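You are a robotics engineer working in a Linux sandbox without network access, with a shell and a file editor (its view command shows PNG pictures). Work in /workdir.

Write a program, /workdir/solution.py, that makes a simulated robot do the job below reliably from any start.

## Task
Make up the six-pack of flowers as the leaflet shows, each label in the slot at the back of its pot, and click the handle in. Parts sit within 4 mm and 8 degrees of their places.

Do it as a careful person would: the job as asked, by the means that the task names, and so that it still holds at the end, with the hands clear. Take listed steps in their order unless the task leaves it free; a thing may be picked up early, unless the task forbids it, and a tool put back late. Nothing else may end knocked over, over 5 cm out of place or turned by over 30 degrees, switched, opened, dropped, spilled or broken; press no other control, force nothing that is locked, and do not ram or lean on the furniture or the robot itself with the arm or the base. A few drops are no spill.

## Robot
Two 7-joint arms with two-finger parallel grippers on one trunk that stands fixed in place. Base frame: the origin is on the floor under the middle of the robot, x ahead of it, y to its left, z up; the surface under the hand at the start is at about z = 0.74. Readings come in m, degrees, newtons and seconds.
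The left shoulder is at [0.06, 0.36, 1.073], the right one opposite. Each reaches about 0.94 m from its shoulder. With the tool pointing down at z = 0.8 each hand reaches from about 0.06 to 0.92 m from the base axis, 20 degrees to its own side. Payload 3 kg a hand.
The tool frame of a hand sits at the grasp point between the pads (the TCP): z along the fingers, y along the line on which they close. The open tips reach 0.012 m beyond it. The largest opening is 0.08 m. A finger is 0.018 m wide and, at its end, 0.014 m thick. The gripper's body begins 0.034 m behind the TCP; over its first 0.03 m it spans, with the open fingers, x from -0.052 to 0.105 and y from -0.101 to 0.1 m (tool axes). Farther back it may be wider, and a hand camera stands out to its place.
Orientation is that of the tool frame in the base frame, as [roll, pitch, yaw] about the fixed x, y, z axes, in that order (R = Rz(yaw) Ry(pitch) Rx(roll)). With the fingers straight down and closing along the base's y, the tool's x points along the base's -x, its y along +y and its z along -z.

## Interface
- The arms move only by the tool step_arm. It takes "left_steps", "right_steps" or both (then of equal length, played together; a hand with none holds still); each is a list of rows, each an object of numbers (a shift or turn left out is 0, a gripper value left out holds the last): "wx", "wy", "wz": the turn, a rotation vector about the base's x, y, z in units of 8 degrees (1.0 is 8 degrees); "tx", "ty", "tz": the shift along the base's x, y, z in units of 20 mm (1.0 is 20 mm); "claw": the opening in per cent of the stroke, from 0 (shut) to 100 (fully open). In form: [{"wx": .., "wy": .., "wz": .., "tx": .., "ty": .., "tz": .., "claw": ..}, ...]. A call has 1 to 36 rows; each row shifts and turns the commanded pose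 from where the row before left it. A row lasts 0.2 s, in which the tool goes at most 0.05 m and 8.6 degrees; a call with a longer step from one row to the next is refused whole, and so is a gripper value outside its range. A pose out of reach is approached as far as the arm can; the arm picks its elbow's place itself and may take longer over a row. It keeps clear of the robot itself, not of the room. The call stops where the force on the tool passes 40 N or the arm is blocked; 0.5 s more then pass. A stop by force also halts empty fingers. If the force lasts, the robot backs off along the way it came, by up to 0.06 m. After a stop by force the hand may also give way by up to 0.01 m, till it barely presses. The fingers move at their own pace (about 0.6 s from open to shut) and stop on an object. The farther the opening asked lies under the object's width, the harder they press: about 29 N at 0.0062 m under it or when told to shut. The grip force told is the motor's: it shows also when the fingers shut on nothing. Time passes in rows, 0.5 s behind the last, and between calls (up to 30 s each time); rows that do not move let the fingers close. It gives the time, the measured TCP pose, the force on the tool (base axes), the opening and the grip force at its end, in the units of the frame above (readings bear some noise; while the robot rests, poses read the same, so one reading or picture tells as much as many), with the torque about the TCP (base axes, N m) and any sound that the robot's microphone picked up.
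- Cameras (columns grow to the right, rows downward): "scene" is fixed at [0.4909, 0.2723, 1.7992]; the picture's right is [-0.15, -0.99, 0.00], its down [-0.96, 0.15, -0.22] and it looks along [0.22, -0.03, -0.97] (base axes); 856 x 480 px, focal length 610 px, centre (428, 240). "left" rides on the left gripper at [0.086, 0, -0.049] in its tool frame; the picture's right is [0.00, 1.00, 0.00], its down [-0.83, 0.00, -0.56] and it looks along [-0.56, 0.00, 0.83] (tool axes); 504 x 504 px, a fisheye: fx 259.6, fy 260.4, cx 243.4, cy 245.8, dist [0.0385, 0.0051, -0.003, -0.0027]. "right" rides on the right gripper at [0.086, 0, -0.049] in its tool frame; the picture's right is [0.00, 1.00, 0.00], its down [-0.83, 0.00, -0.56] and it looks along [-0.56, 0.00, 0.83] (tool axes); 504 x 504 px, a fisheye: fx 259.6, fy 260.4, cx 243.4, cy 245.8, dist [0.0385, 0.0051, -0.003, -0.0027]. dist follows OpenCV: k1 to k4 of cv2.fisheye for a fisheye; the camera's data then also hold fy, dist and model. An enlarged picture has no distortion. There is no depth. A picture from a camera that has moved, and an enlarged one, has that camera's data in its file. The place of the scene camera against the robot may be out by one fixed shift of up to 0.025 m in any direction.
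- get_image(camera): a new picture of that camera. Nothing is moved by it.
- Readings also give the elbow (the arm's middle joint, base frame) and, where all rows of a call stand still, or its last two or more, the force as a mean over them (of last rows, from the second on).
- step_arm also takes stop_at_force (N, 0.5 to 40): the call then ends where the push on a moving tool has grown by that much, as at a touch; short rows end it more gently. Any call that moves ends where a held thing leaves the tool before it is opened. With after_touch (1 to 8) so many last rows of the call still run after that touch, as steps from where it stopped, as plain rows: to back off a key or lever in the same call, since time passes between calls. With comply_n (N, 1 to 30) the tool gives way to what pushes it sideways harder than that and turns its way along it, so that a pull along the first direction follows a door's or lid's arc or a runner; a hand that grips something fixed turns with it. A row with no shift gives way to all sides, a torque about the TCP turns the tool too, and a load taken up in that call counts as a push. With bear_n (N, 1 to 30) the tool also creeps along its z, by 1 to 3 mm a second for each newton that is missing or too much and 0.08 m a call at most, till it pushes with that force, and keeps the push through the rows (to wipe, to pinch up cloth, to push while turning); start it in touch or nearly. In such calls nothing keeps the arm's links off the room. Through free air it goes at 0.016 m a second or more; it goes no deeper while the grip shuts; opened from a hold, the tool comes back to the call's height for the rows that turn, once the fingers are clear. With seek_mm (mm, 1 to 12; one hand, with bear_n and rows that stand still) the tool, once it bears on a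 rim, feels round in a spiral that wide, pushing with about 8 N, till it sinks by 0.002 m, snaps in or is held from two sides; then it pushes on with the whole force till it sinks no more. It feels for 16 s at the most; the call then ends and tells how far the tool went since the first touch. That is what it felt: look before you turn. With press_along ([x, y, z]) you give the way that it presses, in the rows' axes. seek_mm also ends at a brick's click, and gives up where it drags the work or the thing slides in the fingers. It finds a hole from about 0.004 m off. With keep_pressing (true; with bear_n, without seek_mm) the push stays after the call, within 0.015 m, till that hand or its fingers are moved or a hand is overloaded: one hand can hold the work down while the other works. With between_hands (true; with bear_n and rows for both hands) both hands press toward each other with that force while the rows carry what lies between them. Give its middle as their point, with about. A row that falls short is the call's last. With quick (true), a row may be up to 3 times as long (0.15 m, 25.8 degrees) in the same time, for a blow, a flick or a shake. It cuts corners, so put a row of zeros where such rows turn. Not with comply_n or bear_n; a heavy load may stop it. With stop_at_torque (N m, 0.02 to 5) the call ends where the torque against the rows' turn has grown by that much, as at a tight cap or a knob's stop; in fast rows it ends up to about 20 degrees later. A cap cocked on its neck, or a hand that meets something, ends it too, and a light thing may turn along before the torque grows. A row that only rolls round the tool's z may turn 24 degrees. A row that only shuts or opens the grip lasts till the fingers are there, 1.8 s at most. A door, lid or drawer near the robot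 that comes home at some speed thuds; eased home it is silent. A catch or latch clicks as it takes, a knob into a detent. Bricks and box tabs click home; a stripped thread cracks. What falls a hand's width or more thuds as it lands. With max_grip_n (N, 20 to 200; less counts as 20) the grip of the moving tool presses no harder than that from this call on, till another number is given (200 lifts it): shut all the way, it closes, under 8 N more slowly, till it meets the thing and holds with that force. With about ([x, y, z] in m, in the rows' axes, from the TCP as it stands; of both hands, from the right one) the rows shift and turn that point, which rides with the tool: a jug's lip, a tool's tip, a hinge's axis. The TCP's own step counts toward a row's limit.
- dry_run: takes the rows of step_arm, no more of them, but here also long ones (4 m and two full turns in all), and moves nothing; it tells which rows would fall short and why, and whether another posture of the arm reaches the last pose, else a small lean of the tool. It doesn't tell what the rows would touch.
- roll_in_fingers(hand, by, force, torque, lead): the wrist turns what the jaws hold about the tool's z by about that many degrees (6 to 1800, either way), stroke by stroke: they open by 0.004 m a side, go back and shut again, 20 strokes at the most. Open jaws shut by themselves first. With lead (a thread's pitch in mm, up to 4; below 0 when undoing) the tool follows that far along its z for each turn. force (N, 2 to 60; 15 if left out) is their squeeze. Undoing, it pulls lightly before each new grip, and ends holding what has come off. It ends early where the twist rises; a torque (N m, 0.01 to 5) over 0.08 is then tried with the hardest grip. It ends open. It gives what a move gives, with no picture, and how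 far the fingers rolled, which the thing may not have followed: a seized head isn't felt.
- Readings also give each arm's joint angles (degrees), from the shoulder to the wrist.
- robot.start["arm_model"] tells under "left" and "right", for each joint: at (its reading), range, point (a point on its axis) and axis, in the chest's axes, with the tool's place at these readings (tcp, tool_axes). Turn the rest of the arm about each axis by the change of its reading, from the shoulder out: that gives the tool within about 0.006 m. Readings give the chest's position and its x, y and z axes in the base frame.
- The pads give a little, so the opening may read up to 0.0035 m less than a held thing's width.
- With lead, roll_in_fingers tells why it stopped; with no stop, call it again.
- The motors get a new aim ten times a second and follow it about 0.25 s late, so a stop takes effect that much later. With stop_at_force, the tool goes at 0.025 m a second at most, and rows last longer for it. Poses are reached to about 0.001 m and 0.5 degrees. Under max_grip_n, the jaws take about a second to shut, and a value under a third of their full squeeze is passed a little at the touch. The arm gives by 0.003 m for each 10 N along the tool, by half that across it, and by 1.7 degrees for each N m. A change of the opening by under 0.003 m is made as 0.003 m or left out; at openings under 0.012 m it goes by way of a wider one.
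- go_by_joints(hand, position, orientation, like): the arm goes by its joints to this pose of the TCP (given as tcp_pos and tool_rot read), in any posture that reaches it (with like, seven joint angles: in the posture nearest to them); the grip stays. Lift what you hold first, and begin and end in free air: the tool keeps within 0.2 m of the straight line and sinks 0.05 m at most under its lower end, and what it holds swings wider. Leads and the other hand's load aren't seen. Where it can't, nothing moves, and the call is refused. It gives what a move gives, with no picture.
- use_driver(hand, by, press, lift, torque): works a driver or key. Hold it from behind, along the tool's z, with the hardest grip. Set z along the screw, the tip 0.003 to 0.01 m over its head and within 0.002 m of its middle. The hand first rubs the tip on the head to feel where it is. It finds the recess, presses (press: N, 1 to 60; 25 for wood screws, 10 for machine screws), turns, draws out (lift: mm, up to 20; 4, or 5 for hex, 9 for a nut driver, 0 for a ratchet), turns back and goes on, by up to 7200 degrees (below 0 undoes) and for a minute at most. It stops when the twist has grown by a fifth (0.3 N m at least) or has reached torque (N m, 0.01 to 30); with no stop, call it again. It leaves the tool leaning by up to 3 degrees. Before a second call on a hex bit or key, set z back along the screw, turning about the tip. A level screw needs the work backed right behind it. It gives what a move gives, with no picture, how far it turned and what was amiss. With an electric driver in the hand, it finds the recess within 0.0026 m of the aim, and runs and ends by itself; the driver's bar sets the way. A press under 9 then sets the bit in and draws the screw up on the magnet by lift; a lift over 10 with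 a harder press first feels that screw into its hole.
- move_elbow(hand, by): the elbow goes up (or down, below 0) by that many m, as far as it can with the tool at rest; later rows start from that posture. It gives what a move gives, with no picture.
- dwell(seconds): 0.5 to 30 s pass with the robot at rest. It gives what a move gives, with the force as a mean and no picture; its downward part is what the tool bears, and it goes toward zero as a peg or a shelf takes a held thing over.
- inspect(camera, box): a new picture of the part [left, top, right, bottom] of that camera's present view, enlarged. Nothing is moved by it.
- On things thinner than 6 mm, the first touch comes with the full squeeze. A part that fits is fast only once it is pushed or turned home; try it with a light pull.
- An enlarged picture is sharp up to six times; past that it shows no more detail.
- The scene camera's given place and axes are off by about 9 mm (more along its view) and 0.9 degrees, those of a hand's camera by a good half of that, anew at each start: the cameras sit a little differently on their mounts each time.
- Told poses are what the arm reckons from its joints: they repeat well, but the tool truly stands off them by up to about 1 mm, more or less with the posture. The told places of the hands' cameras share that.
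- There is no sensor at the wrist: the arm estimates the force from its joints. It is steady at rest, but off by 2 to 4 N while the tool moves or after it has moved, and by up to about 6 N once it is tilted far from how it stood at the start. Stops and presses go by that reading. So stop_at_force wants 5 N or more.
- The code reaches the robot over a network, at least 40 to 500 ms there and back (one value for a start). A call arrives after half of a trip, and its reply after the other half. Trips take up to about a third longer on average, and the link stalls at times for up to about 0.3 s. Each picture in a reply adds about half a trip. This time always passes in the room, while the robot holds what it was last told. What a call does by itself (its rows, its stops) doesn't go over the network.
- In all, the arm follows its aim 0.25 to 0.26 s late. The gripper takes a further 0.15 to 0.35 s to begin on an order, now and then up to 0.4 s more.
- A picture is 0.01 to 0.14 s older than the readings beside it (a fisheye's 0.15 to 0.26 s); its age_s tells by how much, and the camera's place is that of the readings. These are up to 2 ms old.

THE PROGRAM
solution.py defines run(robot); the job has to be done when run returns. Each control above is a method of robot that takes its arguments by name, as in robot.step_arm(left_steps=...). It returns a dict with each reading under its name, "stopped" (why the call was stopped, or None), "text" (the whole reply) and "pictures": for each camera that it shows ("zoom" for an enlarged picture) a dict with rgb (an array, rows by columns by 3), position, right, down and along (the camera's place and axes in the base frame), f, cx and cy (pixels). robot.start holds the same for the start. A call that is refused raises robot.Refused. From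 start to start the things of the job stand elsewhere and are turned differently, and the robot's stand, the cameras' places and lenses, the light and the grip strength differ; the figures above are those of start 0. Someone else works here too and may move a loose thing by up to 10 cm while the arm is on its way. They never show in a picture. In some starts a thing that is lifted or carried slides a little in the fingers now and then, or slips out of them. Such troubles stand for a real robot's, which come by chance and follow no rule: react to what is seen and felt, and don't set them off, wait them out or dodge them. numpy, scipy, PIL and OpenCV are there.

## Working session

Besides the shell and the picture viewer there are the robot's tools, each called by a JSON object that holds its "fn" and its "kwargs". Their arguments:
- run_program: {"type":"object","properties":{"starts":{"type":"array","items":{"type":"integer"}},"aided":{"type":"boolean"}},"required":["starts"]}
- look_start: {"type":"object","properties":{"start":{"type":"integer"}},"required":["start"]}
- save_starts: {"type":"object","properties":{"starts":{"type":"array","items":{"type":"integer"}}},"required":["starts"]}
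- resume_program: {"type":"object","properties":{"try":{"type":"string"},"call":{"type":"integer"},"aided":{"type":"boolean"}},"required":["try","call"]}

Start 0 reads:
clock: 0.0
left_tcp_pos: [0.4444, 0.2693, 1.0769]
left_tool_rot: [-180.0, 0.0, 179.9]
left_force: [0.0, 0.0, 0.0]
left_wrist_torque: [0.0, 0.0, 0.0]
left_grip_width: 0.08
left_gripper_force: 0.0
left_joint angles: [5.6, -27.3, 7.1, 145.2, 3.7, 62.0, 10.1]
left_elbow: [-0.0129, 0.3571, 1.391]
right_tcp_pos: [0.6017, -0.2239, 1.0118]
right_tool_rot: [-180.0, 0.0, 179.9]
right_force: [0.0, 0.0, 0.0]
right_wrist_torque: [0.0, 0.0, 0.0]
right_grip_width: 0.08
right_gripper_force: 0.1
right_joint angles: [9.8, 5.5, 4.4, 120.8, -0.5, 53.7, 14.5]
right_elbow: [0.169, -0.3349, 1.3798]
chest position: [-0.0001, -0.0, 1.073]
chest axes: [[1.0, -0.0004, 0.0], [0.0004, 1.0, 0.0], [0.0, 0.0, 1.0]]
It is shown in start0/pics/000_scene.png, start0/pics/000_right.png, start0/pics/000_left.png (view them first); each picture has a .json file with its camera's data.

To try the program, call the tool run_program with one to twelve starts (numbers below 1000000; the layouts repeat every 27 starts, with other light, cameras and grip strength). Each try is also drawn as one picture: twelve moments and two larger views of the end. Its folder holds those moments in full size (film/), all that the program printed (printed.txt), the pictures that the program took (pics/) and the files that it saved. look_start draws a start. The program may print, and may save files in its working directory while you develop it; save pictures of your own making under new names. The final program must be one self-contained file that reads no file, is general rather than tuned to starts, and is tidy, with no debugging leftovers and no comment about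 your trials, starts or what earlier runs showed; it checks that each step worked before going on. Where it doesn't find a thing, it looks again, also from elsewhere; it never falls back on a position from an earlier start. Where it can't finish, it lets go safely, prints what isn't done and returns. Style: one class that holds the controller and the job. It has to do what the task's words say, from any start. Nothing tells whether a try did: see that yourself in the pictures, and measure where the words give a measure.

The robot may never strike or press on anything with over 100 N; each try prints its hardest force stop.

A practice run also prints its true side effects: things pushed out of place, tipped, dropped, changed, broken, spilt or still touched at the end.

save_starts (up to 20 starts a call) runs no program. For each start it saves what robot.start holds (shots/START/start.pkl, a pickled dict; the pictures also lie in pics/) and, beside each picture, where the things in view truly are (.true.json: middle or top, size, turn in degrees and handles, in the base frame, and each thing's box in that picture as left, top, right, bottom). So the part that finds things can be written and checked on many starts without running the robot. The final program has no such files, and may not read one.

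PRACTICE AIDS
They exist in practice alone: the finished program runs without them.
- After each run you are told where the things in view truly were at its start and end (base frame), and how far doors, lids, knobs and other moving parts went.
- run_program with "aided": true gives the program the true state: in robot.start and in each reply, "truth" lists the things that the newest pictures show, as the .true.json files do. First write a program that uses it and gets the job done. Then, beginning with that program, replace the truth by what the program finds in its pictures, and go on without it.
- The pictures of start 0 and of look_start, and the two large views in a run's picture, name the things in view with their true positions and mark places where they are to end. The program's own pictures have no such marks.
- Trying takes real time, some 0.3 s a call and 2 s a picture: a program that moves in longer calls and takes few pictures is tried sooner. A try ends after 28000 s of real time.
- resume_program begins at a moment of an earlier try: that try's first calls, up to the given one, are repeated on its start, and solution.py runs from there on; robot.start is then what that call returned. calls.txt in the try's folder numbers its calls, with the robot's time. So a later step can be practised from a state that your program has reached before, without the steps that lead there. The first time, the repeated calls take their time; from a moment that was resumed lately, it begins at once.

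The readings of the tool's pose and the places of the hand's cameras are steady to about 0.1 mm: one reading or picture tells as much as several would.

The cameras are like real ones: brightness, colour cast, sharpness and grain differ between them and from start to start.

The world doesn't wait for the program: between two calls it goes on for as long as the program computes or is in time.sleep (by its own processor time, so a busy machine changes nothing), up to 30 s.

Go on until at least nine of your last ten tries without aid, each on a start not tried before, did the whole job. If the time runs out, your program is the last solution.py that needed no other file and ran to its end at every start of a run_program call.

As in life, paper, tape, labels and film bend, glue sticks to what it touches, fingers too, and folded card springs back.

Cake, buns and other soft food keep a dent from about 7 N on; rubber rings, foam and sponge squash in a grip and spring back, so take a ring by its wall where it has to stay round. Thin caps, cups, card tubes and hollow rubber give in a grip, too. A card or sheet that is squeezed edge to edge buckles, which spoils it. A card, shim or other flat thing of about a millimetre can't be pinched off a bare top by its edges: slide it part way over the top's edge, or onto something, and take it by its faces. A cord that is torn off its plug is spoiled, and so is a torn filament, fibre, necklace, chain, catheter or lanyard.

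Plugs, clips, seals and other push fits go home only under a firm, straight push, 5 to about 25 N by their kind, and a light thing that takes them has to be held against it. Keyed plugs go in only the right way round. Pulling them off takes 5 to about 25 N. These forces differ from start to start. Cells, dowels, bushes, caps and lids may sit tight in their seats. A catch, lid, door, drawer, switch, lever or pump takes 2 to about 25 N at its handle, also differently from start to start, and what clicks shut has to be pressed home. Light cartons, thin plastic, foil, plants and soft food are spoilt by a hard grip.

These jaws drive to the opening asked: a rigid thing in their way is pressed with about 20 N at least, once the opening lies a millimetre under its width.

```bash
cd /workdir; ls -laR . | head -50; cat start0/pics/*.json; nproc; free -g
```

```text
.:
total 16
drwxr-xr-x  4 agent agent 4096 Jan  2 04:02 .
drwxr-xr-x 22 root  root  4096 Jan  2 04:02 ..
drwxr-xr-x  2 agent agent 4096 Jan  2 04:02 pics
drwxr-xr-x  3 agent agent 4096 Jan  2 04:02 start0

./pics:
total 8
drwxr-xr-x 2 agent agent 4096 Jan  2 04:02 .
drwxr-xr-x 4 agent agent 4096 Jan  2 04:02 ..

./start0:
total 12
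drwxr-xr-x 3 agent agent 4096 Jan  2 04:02 .
drwxr-xr-x 4 agent agent 4096 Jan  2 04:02 ..
drwxr-xr-x 2 agent agent 4096 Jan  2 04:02 pics

./start0/pics:
total 1376
drwxr-xr-x 2 agent agent   4096 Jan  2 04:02 .
drwxr-xr-x 3 agent agent   4096 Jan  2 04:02 ..
-rw-r--r-- 1 agent agent    272 Jan  1  1970 000_left.json
-rw-r--r-- 1 agent agent 399884 Jan  1  1970 000_left.png
-rw-r--r-- 1 agent agent    271 Jan  1  1970 000_right.json
-rw-r--r-- 1 agent agent 341534 Jan  1  1970 000_right.png
-rw-r--r-- 1 agent agent    198 Jan  1  1970 000_scene.json
-rw-r--r-- 1 agent agent 639817 Jan  1  1970 000_scene.png
{"position": [0.3597, 0.2688, 1.1249], "right": [0.0011, 1.0, 0.0006], "down": [0.8278, -0.0012, 0.5611], "along": [0.5611, -0.0001, -0.8278], "f": 259.6, "cx": 243.4, "cy": 245.8, "fy": 260.4, "dist": [0.0385, 0.0051, -0.003, -0.0027], "model": "fisheye", "age_s": 0.241}{"position": [0.5165, -0.2227, 1.061], "right": [0.0002, 1.0, 0.0005], "down": [0.8273, -0.0004, 0.5617], "along": [0.5617, 0.0003, -0.8273], "f": 259.6, "cx": 243.4, "cy": 245.8, "fy": 260.4, "dist": [0.0385, 0.0051, -0.003, -0.0027], "model": "fisheye", "age_s": 0.242}{"position": [0.4909, 0.2723, 1.7992], "right": [-0.1491, -0.9888, 0.0], "down": [-0.964, 0.1453, -0.2228], "along": [0.2203, -0.0332, -0.9749], "f": 610.0, "cx": 428.0, "cy": 240.0, "age_s": 0.084}2
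               total        used        free      shared  buff/cache   available
Mem:               3           0           3           0           0           3
Swap:              0           0           0
```

View /workdir/start0/pics/000_scene.png

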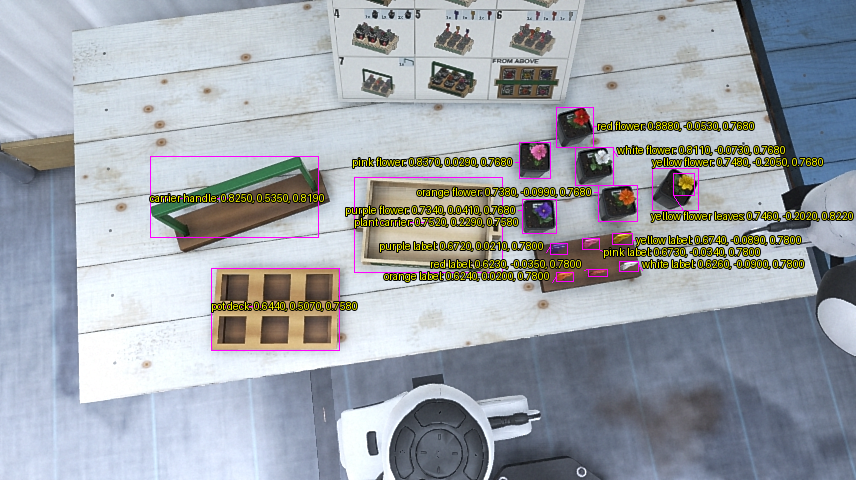

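View /workdir/start0/pics/000_right.png

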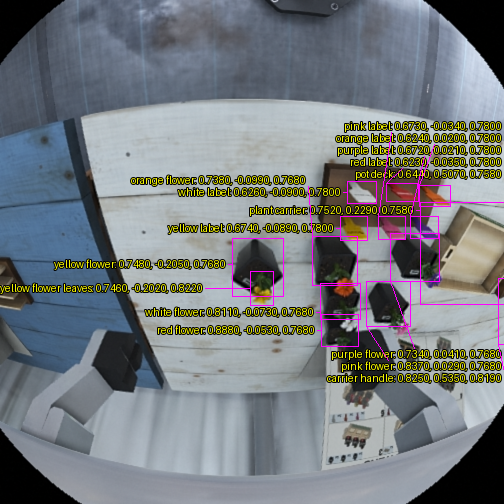

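View /workdir/start0/pics/000_left.png

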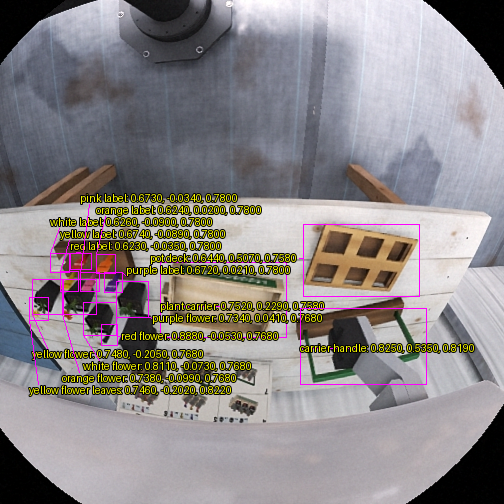

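{"fn": "save_starts", "kwargs": {"starts": [0,1,2,3,4,5,6,7,8,9,10,11,12,13]}}

```text
shots/0: start.pkl, pics/000_scene.true.json, pics/000_right.true.json, pics/000_left.true.json
shots/1: start.pkl, pics/000_scene.true.json, pics/000_right.true.json, pics/000_left.true.json
shots/2: start.pkl, pics/000_scene.true.json, pics/000_right.true.json, pics/000_left.true.json
shots/3: start.pkl, pics/000_scene.true.json, pics/000_right.true.json, pics/000_left.true.json
shots/4: start.pkl, pics/000_scene.true.json, pics/000_right.true.json, pics/000_left.true.json
shots/5: start.pkl, pics/000_scene.true.json, pics/000_right.true.json, pics/000_left.true.json
shots/6: start.pkl, pics/000_scene.true.json, pics/000_right.true.json, pics/000_left.true.json
shots/7: start.pkl, pics/000_scene.true.json, pics/000_right.true.json, pics/000_left.true.json
shots/8: start.pkl, pics/000_scene.true.json, pics/000_right.true.json, pics/000_left.true.json
shots/9: start.pkl, pics/000_scene.true.json, pics/000_right.true.json, pics/000_left.true.json
shots/10: start.pkl, pics/000_scene.true.json, pics/000_right.true.json, pics/000_left.true.json
shots/11: start.pkl, pics/000_scene.true.json, pics/000_right.true.json, pics/000_left.true.json
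shots/12: start.pkl, pics/000_scene.true.json, pics/000_right.true.json, pics/000_left.true.json
shots/13: start.pkl, pics/000_scene.true.json, pics/000_right.true.json, pics/000_left.true.json
```

```bash
cd /workdir; ls -R shots | head -40; python3 -c "import cv2, scipy, numpy, sys; print(cv2.__version__, scipy.__version__, numpy.__version__, sys.version)"; pip list 2>/dev/null; which gcc g++ cc
```

```text
shots:
0
1
10
11
12
13
2
3
4
5
6
7
8
9

shots/0:
pics
start.pkl

shots/0/pics:
000_left.json
000_left.png
000_left.true.json
000_right.json
000_right.png
000_right.true.json
000_scene.json
000_scene.png
000_scene.true.json

shots/1:
pics
start.pkl

shots/1/pics:
000_left.json
000_left.png
000_left.true.json
000_right.json
4.12.0 1.16.1 2.3.5 3.13.15 (main, Aug  5 2026, 12:25:43) [GCC 15.3.0]which: no gcc in (/usr/local/sbin:/usr/local/bin:/usr/sbin:/usr/bin:/sbin:/bin)
which: no g++ in (/usr/local/sbin:/usr/local/bin:/usr/sbin:/usr/bin:/sbin:/bin)
which: no cc in (/usr/local/sbin:/usr/local/bin:/usr/sbin:/usr/bin:/sbin:/bin)
```

{"fn": "save_starts", "kwargs": {"starts": [14,15,16,17,18,19,20,21,22,23,24,25,26]}}

```text
shots/14: start.pkl, pics/000_scene.true.json, pics/000_right.true.json, pics/000_left.true.json
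shots/15: start.pkl, pics/000_scene.true.json, pics/000_right.true.json, pics/000_left.true.json
shots/16: start.pkl, pics/000_scene.true.json, pics/000_right.true.json, pics/000_left.true.json
shots/17: start.pkl, pics/000_scene.true.json, pics/000_right.true.json, pics/000_left.true.json
shots/18: start.pkl, pics/000_scene.true.json, pics/000_right.true.json, pics/000_left.true.json
shots/19: start.pkl, pics/000_scene.true.json, pics/000_right.true.json, pics/000_left.true.json
shots/20: start.pkl, pics/000_scene.true.json, pics/000_right.true.json, pics/000_left.true.json
shots/21: start.pkl, pics/000_scene.true.json, pics/000_right.true.json, pics/000_left.true.json
shots/22: start.pkl, pics/000_scene.true.json, pics/000_right.true.json, pics/000_left.true.json
shots/23: start.pkl, pics/000_scene.true.json, pics/000_right.true.json, pics/000_left.true.json
shots/24: start.pkl, pics/000_scene.true.json, pics/000_right.true.json, pics/000_left.true.json
shots/25: start.pkl, pics/000_scene.true.json, pics/000_right.true.json, pics/000_left.true.json
shots/26: start.pkl, pics/000_scene.true.json, pics/000_right.true.json, pics/000_left.true.json
```

```bash
cd /workdir; cat shots/0/pics/000_scene.true.json; echo; python3 -c "
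import pickle
d=pickle.load(open('shots/0/start.pkl','rb'))
for k,v in d.items():
    if k=='pictures':
        for c,p in v.items(): print(c,{a:(b if a!='rgb' else b.shape) for a,b in p.items()})
    else: print(k,v)
"
```

```text
{"time_s": 0.0, "things": [{"name": "plant carrier", "centre": [0.752, 0.229, 0.758], "size": [0.254, 0.15, 0.036], "yaw": -102.0, "tilt": 0, "foot_top_z": [0.74, 0.776], "box": [354, 177, 502, 272]}, {"name": "pot deck", "centre": [0.644, 0.507, 0.758], "size": [0.21, 0.138, 0.004], "yaw": -98.0, "tilt": 0, "foot_top_z": [0.756, 0.76], "box": [211, 268, 339, 350]}, {"name": "red flower", "centre": [0.888, -0.053, 0.768], "size": [0.052, 0.052, 0.056], "yaw": -82.0, "tilt": 0, "foot_top_z": [0.74, 0.796], "box": [556, 107, 593, 147]}, {"name": "red label", "centre": [0.623, -0.035, 0.78], "size": [0.024, 0.002, 0.07], "yaw": -89.0, "tilt": 2, "foot_top_z": [0.745, 0.815], "box": [588, 269, 607, 276]}, {"name": "yellow flower", "centre": [0.748, -0.205, 0.768], "size": [0.052, 0.052, 0.056], "yaw": -131.0, "tilt": 0, "foot_top_z": [0.74, 0.796], "box": [652, 168, 698, 210]}, {"name": "yellow label", "centre": [0.674, -0.089, 0.78], "size": [0.024, 0.002, 0.07], "yaw": -89.0, "tilt": 2, "foot_top_z": [0.745, 0.815], "box": [612, 233, 632, 244]}, {"name": "purple flower", "centre": [0.734, 0.041, 0.768], "size": [0.052, 0.052, 0.056], "yaw": -96.0, "tilt": 0, "foot_top_z": [0.74, 0.796], "box": [522, 199, 556, 233]}, {"name": "purple label", "centre": [0.672, 0.021, 0.78], "size": [0.024, 0.002, 0.07], "yaw": -89.0, "tilt": 2, "foot_top_z": [0.745, 0.815], "box": [550, 243, 567, 254]}, {"name": "white flower", "centre": [0.811, -0.073, 0.768], "size": [0.052, 0.052, 0.056], "yaw": -88.0, "tilt": 0, "foot_top_z": [0.74, 0.796], "box": [575, 147,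 613, 185]}, {"name": "white label", "centre": [0.626, -0.09, 0.78], "size": [0.024, 0.002, 0.07], "yaw": -89.0, "tilt": 2, "foot_top_z": [0.745, 0.815], "box": [619, 261, 638, 271]}, {"name": "orange flower", "centre": [0.738, -0.099, 0.768], "size": [0.052, 0.052, 0.056], "yaw": -90.0, "tilt": 0, "foot_top_z": [0.74, 0.796], "box": [598, 185, 637, 221]}, {"name": "orange label", "centre": [0.624, 0.02, 0.78], "size": [0.024, 0.002, 0.07], "yaw": -89.0, "tilt": 2, "foot_top_z": [0.745, 0.815], "box": [556, 272, 573, 281]}, {"name": "pink flower", "centre": [0.837, 0.029, 0.768], "size": [0.052, 0.052, 0.056], "yaw": -100.0, "tilt": 0, "foot_top_z": [0.74, 0.796], "box": [519, 142, 550, 178]}, {"name": "pink label", "centre": [0.673, -0.034, 0.78], "size": [0.024, 0.002, 0.07], "yaw": -89.0, "tilt": 2, "foot_top_z": [0.745, 0.815], "box": [582, 238, 599, 249]}, {"name": "carrier handle", "centre": [0.825, 0.535, 0.819], "size": [0.242, 0.018, 0.149], "yaw": -78.0, "tilt": 0, "foot_top_z": [0.745, 0.894], "box": [150, 156, 318, 237]}, {"name": "yellow flower leaves", "centre": [0.746, -0.202, 0.822], "moves": "turns", "axis": [-0.8, 0.6, 0.0], "pivot": [0.745, -0.203, 0.791], "now": 0.0, "shut_open": [0.0, 75.0], "box": [673, 173, 694, 195]}]}
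stopped None
text clock: 0.0
left_tcp_pos: [0.4444, 0.2693, 1.0769]
left_tool_rot: [-180.0, 0.0, 179.9]
left_force: [0.0, 0.0, 0.0]
left_wrist_torque: [0.0, 0.0, 0.0]
left_grip_width: 0.08
left_gripper_force: 0.0
left_joint angles: [5.6, -27.3, 7.1, 145.2, 3.7, 62.0, 10.1]
left_elbow: [-0.0129, 0.3571, 1.391]
right_tcp_pos: [0.6017, -0.2239, 1.0118]
right_tool_rot: [-180.0, 0.0, 179.9]
right_force: [0.0, 0.0, 0.0]
right_wrist_torque: [0.0, 0.0, 0.0]
right_grip_width: 0.08
right_gripper_force: 0.1
right_joint angles: [9.8, 5.5, 4.4, 120.8, -0.5, 53.7, 14.5]
right_elbow: [0.169, -0.3349, 1.3798]
chest position: [-0.0001, -0.0, 1.073]
chest axes: [[1.0, -0.0004, 0.0], [0.0004, 1.0, 0.0], [0.0, 0.0, 1.0]]
clock 0.0
left_tcp_pos [0.4444, 0.2693, 1.0769]
left_tool_rot [-180.0, 0.0, 179.9]
left_force [0.0, 0.0, 0.0]
left_wrist_torque [0.0, 0.0, 0.0]
left_grip_width 0.08
left_gripper_force 0.0
left_joint angles [5.6, -27.3, 7.1, 145.2, 3.7, 62.0, 10.1]
left_elbow [-0.0129, 0.3571, 1.391]
right_tcp_pos [0.6017, -0.2239, 1.0118]
right_tool_rot [-180.0, 0.0, 179.9]
right_force [0.0, 0.0, 0.0]
right_wrist_torque [0.0, 0.0, 0.0]
right_grip_width 0.08
right_gripper_force 0.1
right_joint angles [9.8, 5.5, 4.4, 120.8, -0.5, 53.7, 14.5]
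right_elbow [0.169, -0.3349, 1.3798]
chest position [-0.0001, -0.0, 1.073]
chest axes [[1.0, -0.0004, 0.0], [0.0004, 1.0, 0.0], [0.0, 0.0, 1.0]]
scene {'position': array([0.4909, 0.2723, 1.7992]), 'right': array([-0.1491, -0.9888,  0.    ]), 'down': array([-0.964 ,  0.1453, -0.2228]), 'along': array([ 0.2203, -0.0332, -0.9749]), 'f': 610.0, 'cx': 428.0, 'cy': 240.0, 'age_s': 0.084, 'rgb': (480, 856, 3)}
right {'position': array([ 0.5165, -0.2227,  1.061 ]), 'right': array([2.e-04, 1.e+00, 5.e-04]), 'down': array([ 8.273e-01, -4.000e-04,  5.617e-01]), 'along': array([ 5.617e-01,  3.000e-04, -8.273e-01]), 'f': 259.6, 'cx': 243.4, 'cy': 245.8, 'fy': 260.4, 'dist': array([ 0.0385,  0.0051, -0.003 , -0.0027]), 'model': 'fisheye', 'age_s': 0.242, 'rgb': (504, 504, 3)}
left {'position': array([0.3597, 0.2688, 1.1249]), 'right': array([1.1e-03, 1.0e+00, 6.0e-04]), 'down': array([ 0.8278, -0.0012,  0.5611]), 'along': array([ 5.611e-01, -1.000e-04, -8.278e-01]), 'f': 259.6, 'cx': 243.4, 'cy': 245.8, 'fy': 260.4, 'dist': array([ 0.0385,  0.0051, -0.003 , -0.0027]), 'model': 'fisheye', 'age_s': 0.241, 'rgb': (504, 504, 3)}
arm_model {'left': {'at': [5.61, -27.34, 7.11, 145.21, 3.68, 62.04, 10.12], 'range': [[-164.0, 164.0], [-99.0, 99.0], [-164.0, 164.0], [6.0, 174.0], [-164.0, 164.0], [-33.0, 179.0], [-209.0, 119.0]], 'point': [[0.06, 0.36, 0.0], [0.06, 0.36, 0.0], [-0.0844, 0.3742, 0.2807], [-0.0131, 0.3569, 0.3183], [0.3577, 0.2848, 0.2107], [0.3577, 0.2848, 0.2107], [0.4443, 0.2693, 0.1037]], 'axis': [[0.0, 0.0, -1.0], [0.0978, 0.9952, 0.0], [0.4571, -0.0449, -0.8883], [0.2064, 0.9768, 0.0568], [-0.869, 0.1563, 0.4695], [0.1771, 0.9842, 0.0002], [0.0006, -0.0003, 1.0]], 'slides': [False, False, False, False, False, False, False], 'tcp': [0.4442, 0.2693, 0.0037], 'tool_axes': [[-1.0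, 0.0015, 0.0006], [0.0015, 1.0, 0.0003], [-0.0006, 0.0003, -1.0]]}, 'right': {'at': [9.84, 5.53, 4.36, 120.79, -0.52, 53.71, 14.53], 'range': [[-164.0, 164.0], [-99.0, 99.0], [-164.0, 164.0], [6.0, 174.0], [-164.0, 164.0], [-33.0, 179.0], [-209.0, 119.0]], 'point': [[0.06, -0.36, 0.0], [0.06, -0.36, 0.0], [0.09, -0.3548, 0.3145], [0.1696, -0.3346, 0.3066], [0.5167, -0.2457, 0.1457], [0.5167, -0.2457, 0.1457], [0.6019, -0.2237, 0.0387]], 'axis': [[0.0, 0.0, 1.0], [-0.171, 0.9853, 0.0], [0.095, 0.0165, 0.9953], [-0.245, 0.9695, 0.0073], [0.7803, 0.2016, -0.592], [-0.2502, 0.9682, -0.0001], [-0.0001, -0.0001, -1.0]], 'slides': [False, False, False, False, False, False, False], 'tcp': [0.6019, -0.2237, -0.0613], 'tool_axes': [[-1.0, 0.0007, 0.0001], [0.0007, 1.0, -0.0001], [-0.0001, -0.0001, -1.0]]}}
```

```bash
cd /workdir; mkdir -p v; cat > mont.py <<'E'
import cv2, numpy as np, sys
def mont(ims, cols, out, scale=1.0):
    ims=[cv2.imread(i) if isinstance(i,str) else i for i in ims]
    if scale!=1: ims=[cv2.resize(i,None,fx=scale,fy=scale,interpolation=cv2.INTER_AREA if scale<1 else cv2.INTER_CUBIC) for i in ims]
    h=max(i.shape[0] for i in ims); w=max(i.shape[1] for i in ims)
    rows=(len(ims)+cols-1)//cols
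    M=np.zeros((rows*h,cols*w,3),np.uint8)
    for k,i in enumerate(ims):
        M[k//cols*h:k//cols*h+i.shape[0],k%cols*w:k%cols*w+i.shape[1]]=i
    cv2.imwrite(out,M)
if __name__=='__main__':
    mont(sys.argv[4:],int(sys.argv[2]),sys.argv[1],float(sys.argv[3]))
E
python3 mont.py v/a.png 3 0.75 $(for i in $(seq 0 11); do echo shots/$i/pics/000_scene.png; done)
python3 mont.py v/b.png 3 0.75 $(for i in $(seq 12 26); do echo shots/$i/pics/000_scene.png; done)
python3 - <<'E'
import json,pickle,numpy as np
for s in range(27):
    T={}
    for c in ['scene','left','right']:
        for t in json.load(open(f'shots/{s}/pics/000_{c}.true.json'))['things']: T.setdefault(t['name'],t)
    d=pickle.load(open(f'shots/{s}/start.pkl','rb'))
    f=lambda n: (T[n]['centre'],T[n]['yaw'],T[n]['size']) if n in T else None
    print(s,'car',f('plant carrier'),'deck',f('pot deck'),'h',f('carrier handle'),[k for k in T if 'flower' not in k and 'label' not in k][3:])
E
```

```text
0 car ([0.752, 0.229, 0.758], -102.0, [0.254, 0.15, 0.036]) deck ([0.644, 0.507, 0.758], -98.0, [0.21, 0.138, 0.004]) h ([0.825, 0.535, 0.819], -78.0, [0.242, 0.018, 0.149]) []
1 car ([0.706, 0.217, 0.758], -82.0, [0.254, 0.15, 0.036]) deck ([0.708, 0.502, 0.758], -102.0, [0.21, 0.138, 0.004]) h ([0.891, 0.516, 0.819], -88.0, [0.242, 0.018, 0.149]) []
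2 car ([0.746, 0.202, 0.758], -88.0, [0.254, 0.15, 0.036]) deck ([0.727, 0.504, 0.758], -96.0, [0.21, 0.138, 0.004]) h ([0.877, 0.459, 0.819], -88.0, [0.242, 0.018, 0.149]) []
3 car ([0.788, 0.207, 0.758], -89.0, [0.254, 0.15, 0.036]) deck ([0.646, 0.51, 0.758], -83.0, [0.21, 0.138, 0.004]) h ([0.855, 0.504, 0.819], -65.0, [0.242, 0.018, 0.149]) []
4 car ([0.791, 0.197, 0.758], -94.0, [0.254, 0.15, 0.036]) deck ([0.628, 0.484, 0.758], -87.0, [0.21, 0.138, 0.004]) h ([0.829, 0.498, 0.819], -79.0, [0.242, 0.018, 0.149]) []
5 car ([0.758, 0.188, 0.758], -90.0, [0.254, 0.15, 0.036]) deck ([0.687, 0.534, 0.758], -114.0, [0.21, 0.138, 0.004]) h ([0.9, 0.498, 0.819], -95.0, [0.242, 0.018, 0.149]) []
6 car ([0.749, 0.237, 0.758], -99.0, [0.254, 0.15, 0.036]) deck ([0.662, 0.547, 0.758], -93.0, [0.21, 0.138, 0.004]) h ([0.822, 0.55, 0.819], -88.0, [0.242, 0.018, 0.149]) []
7 car ([0.715, 0.201, 0.758], -107.0, [0.254, 0.15, 0.036]) deck ([0.635, 0.51, 0.758], -100.0, [0.21, 0.138, 0.004]) h ([0.809, 0.51, 0.819], -78.0, [0.242, 0.018, 0.149]) []
8 car ([0.746, 0.193, 0.758], -87.0, [0.254, 0.15, 0.036]) deck ([0.671, 0.544, 0.758], -105.0, [0.21, 0.138, 0.004]) h ([0.904, 0.407, 0.819], -89.0, [0.242, 0.018, 0.149]) ['short slat']
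9 car ([0.779, 0.223, 0.758], -96.0, [0.254, 0.15, 0.036]) deck ([0.667, 0.496, 0.758], -100.0, [0.21, 0.138, 0.004]) h ([0.83, 0.54, 0.819], -82.0, [0.242, 0.018, 0.149]) []
10 car ([0.74, 0.209, 0.758], -101.0, [0.254, 0.15, 0.036]) deck ([0.645, 0.524, 0.758], -86.0, [0.21, 0.138, 0.004]) h ([0.826, 0.515, 0.819], -77.0, [0.242, 0.018, 0.149]) []
11 car ([0.795, 0.219, 0.758], -79.0, [0.254, 0.15, 0.036]) deck ([0.632, 0.532, 0.758], -79.0, [0.21, 0.138, 0.004]) h ([0.845, 0.532, 0.819], -81.0, [0.242, 0.018, 0.149]) []
12 car ([0.73, 0.21, 0.758], -93.0, [0.254, 0.15, 0.036]) deck ([0.637, 0.529, 0.758], -100.0, [0.21, 0.138, 0.004]) h ([0.842, 0.506, 0.819], -88.0, [0.242, 0.018, 0.149]) []
13 car ([0.736, 0.205, 0.758], -82.0, [0.254, 0.15, 0.036]) deck ([0.639, 0.502, 0.758], -98.0, [0.21, 0.138, 0.004]) h ([0.797, 0.497, 0.819], -95.0, [0.242, 0.018, 0.149]) ['deck rest']
14 car ([0.774, 0.243, 0.758], -89.0, [0.254, 0.15, 0.036]) deck ([0.704, 0.532, 0.758], -102.0, [0.21, 0.138, 0.004]) h ([0.873, 0.528, 0.819], -85.0, [0.242, 0.018, 0.149]) []
15 car ([0.71, 0.22, 0.758], -98.0, [0.254, 0.15, 0.036]) deck ([0.626, 0.494, 0.758], -94.0, [0.21, 0.138, 0.004]) h ([0.823, 0.542, 0.819], -81.0, [0.242, 0.018, 0.149]) []
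16 car ([0.72, 0.204, 0.758], -110.0, [0.254, 0.15, 0.036]) deck ([0.633, 0.493, 0.758], -88.0, [0.21, 0.138, 0.004]) h ([0.804, 0.507, 0.819], -78.0, [0.242, 0.018, 0.149]) []
17 car ([0.764, 0.21, 0.758], -84.0, [0.254, 0.15, 0.036]) deck ([0.658, 0.492, 0.758], -88.0, [0.21, 0.138, 0.004]) h ([0.84, 0.51, 0.819], -99.0, [0.242, 0.018, 0.149]) []
18 car ([0.729, 0.215, 0.758], -80.0, [0.254, 0.15, 0.036]) deck ([0.643, 0.487, 0.758], -76.0, [0.21, 0.138, 0.004]) h ([0.841, 0.539, 0.819], -88.0, [0.242, 0.018, 0.149]) []
19 car ([0.716, 0.229, 0.758], -106.0, [0.254, 0.15, 0.036]) deck ([0.639, 0.501, 0.758], -95.0, [0.21, 0.138, 0.004]) h ([0.836, 0.538, 0.819], -91.0, [0.242, 0.018, 0.149]) []
20 car ([0.742, 0.208, 0.758], -82.0, [0.254, 0.15, 0.036]) deck ([0.649, 0.496, 0.758], -103.0, [0.21, 0.138, 0.004]) h ([0.823, 0.545, 0.819], -101.0, [0.242, 0.018, 0.149]) []
21 car ([0.71, 0.202, 0.758], -97.0, [0.254, 0.15, 0.036]) deck ([0.633, 0.477, 0.758], -98.0, [0.21, 0.138, 0.004]) h ([0.828, 0.501, 0.819], -73.0, [0.242, 0.018, 0.149]) []
22 car ([0.746, 0.211, 0.758], -102.0, [0.254, 0.15, 0.036]) deck ([0.626, 0.513, 0.758], -85.0, [0.21, 0.138, 0.004]) h ([0.822, 0.506, 0.819], -79.0, [0.242, 0.018, 0.149]) []
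23 car ([0.731, 0.213, 0.758], -105.0, [0.254, 0.15, 0.036]) deck ([0.639, 0.519, 0.758], -83.0, [0.21, 0.138, 0.004]) h ([0.821, 0.532, 0.819], -69.0, [0.242, 0.018, 0.149]) []
24 car ([0.743, 0.235, 0.758], -92.0, [0.254, 0.15, 0.036]) deck ([0.672, 0.545, 0.758], -94.0, [0.21, 0.138, 0.004]) h ([0.824, 0.538, 0.819], -93.0, [0.242, 0.018, 0.149]) []
25 car ([0.779, 0.208, 0.758], -90.0, [0.254, 0.15, 0.036]) deck ([0.67, 0.523, 0.758], -118.0, [0.21, 0.138, 0.004]) h ([0.906, 0.496, 0.819], -89.0, [0.242, 0.018, 0.149]) []
26 car ([0.752, 0.216, 0.758], -82.0, [0.254, 0.15, 0.036]) deck ([0.649, 0.499, 0.758], -97.0, [0.21, 0.138, 0.004]) h ([0.789, 0.506, 0.819], -87.0, [0.242, 0.018, 0.149]) []
```

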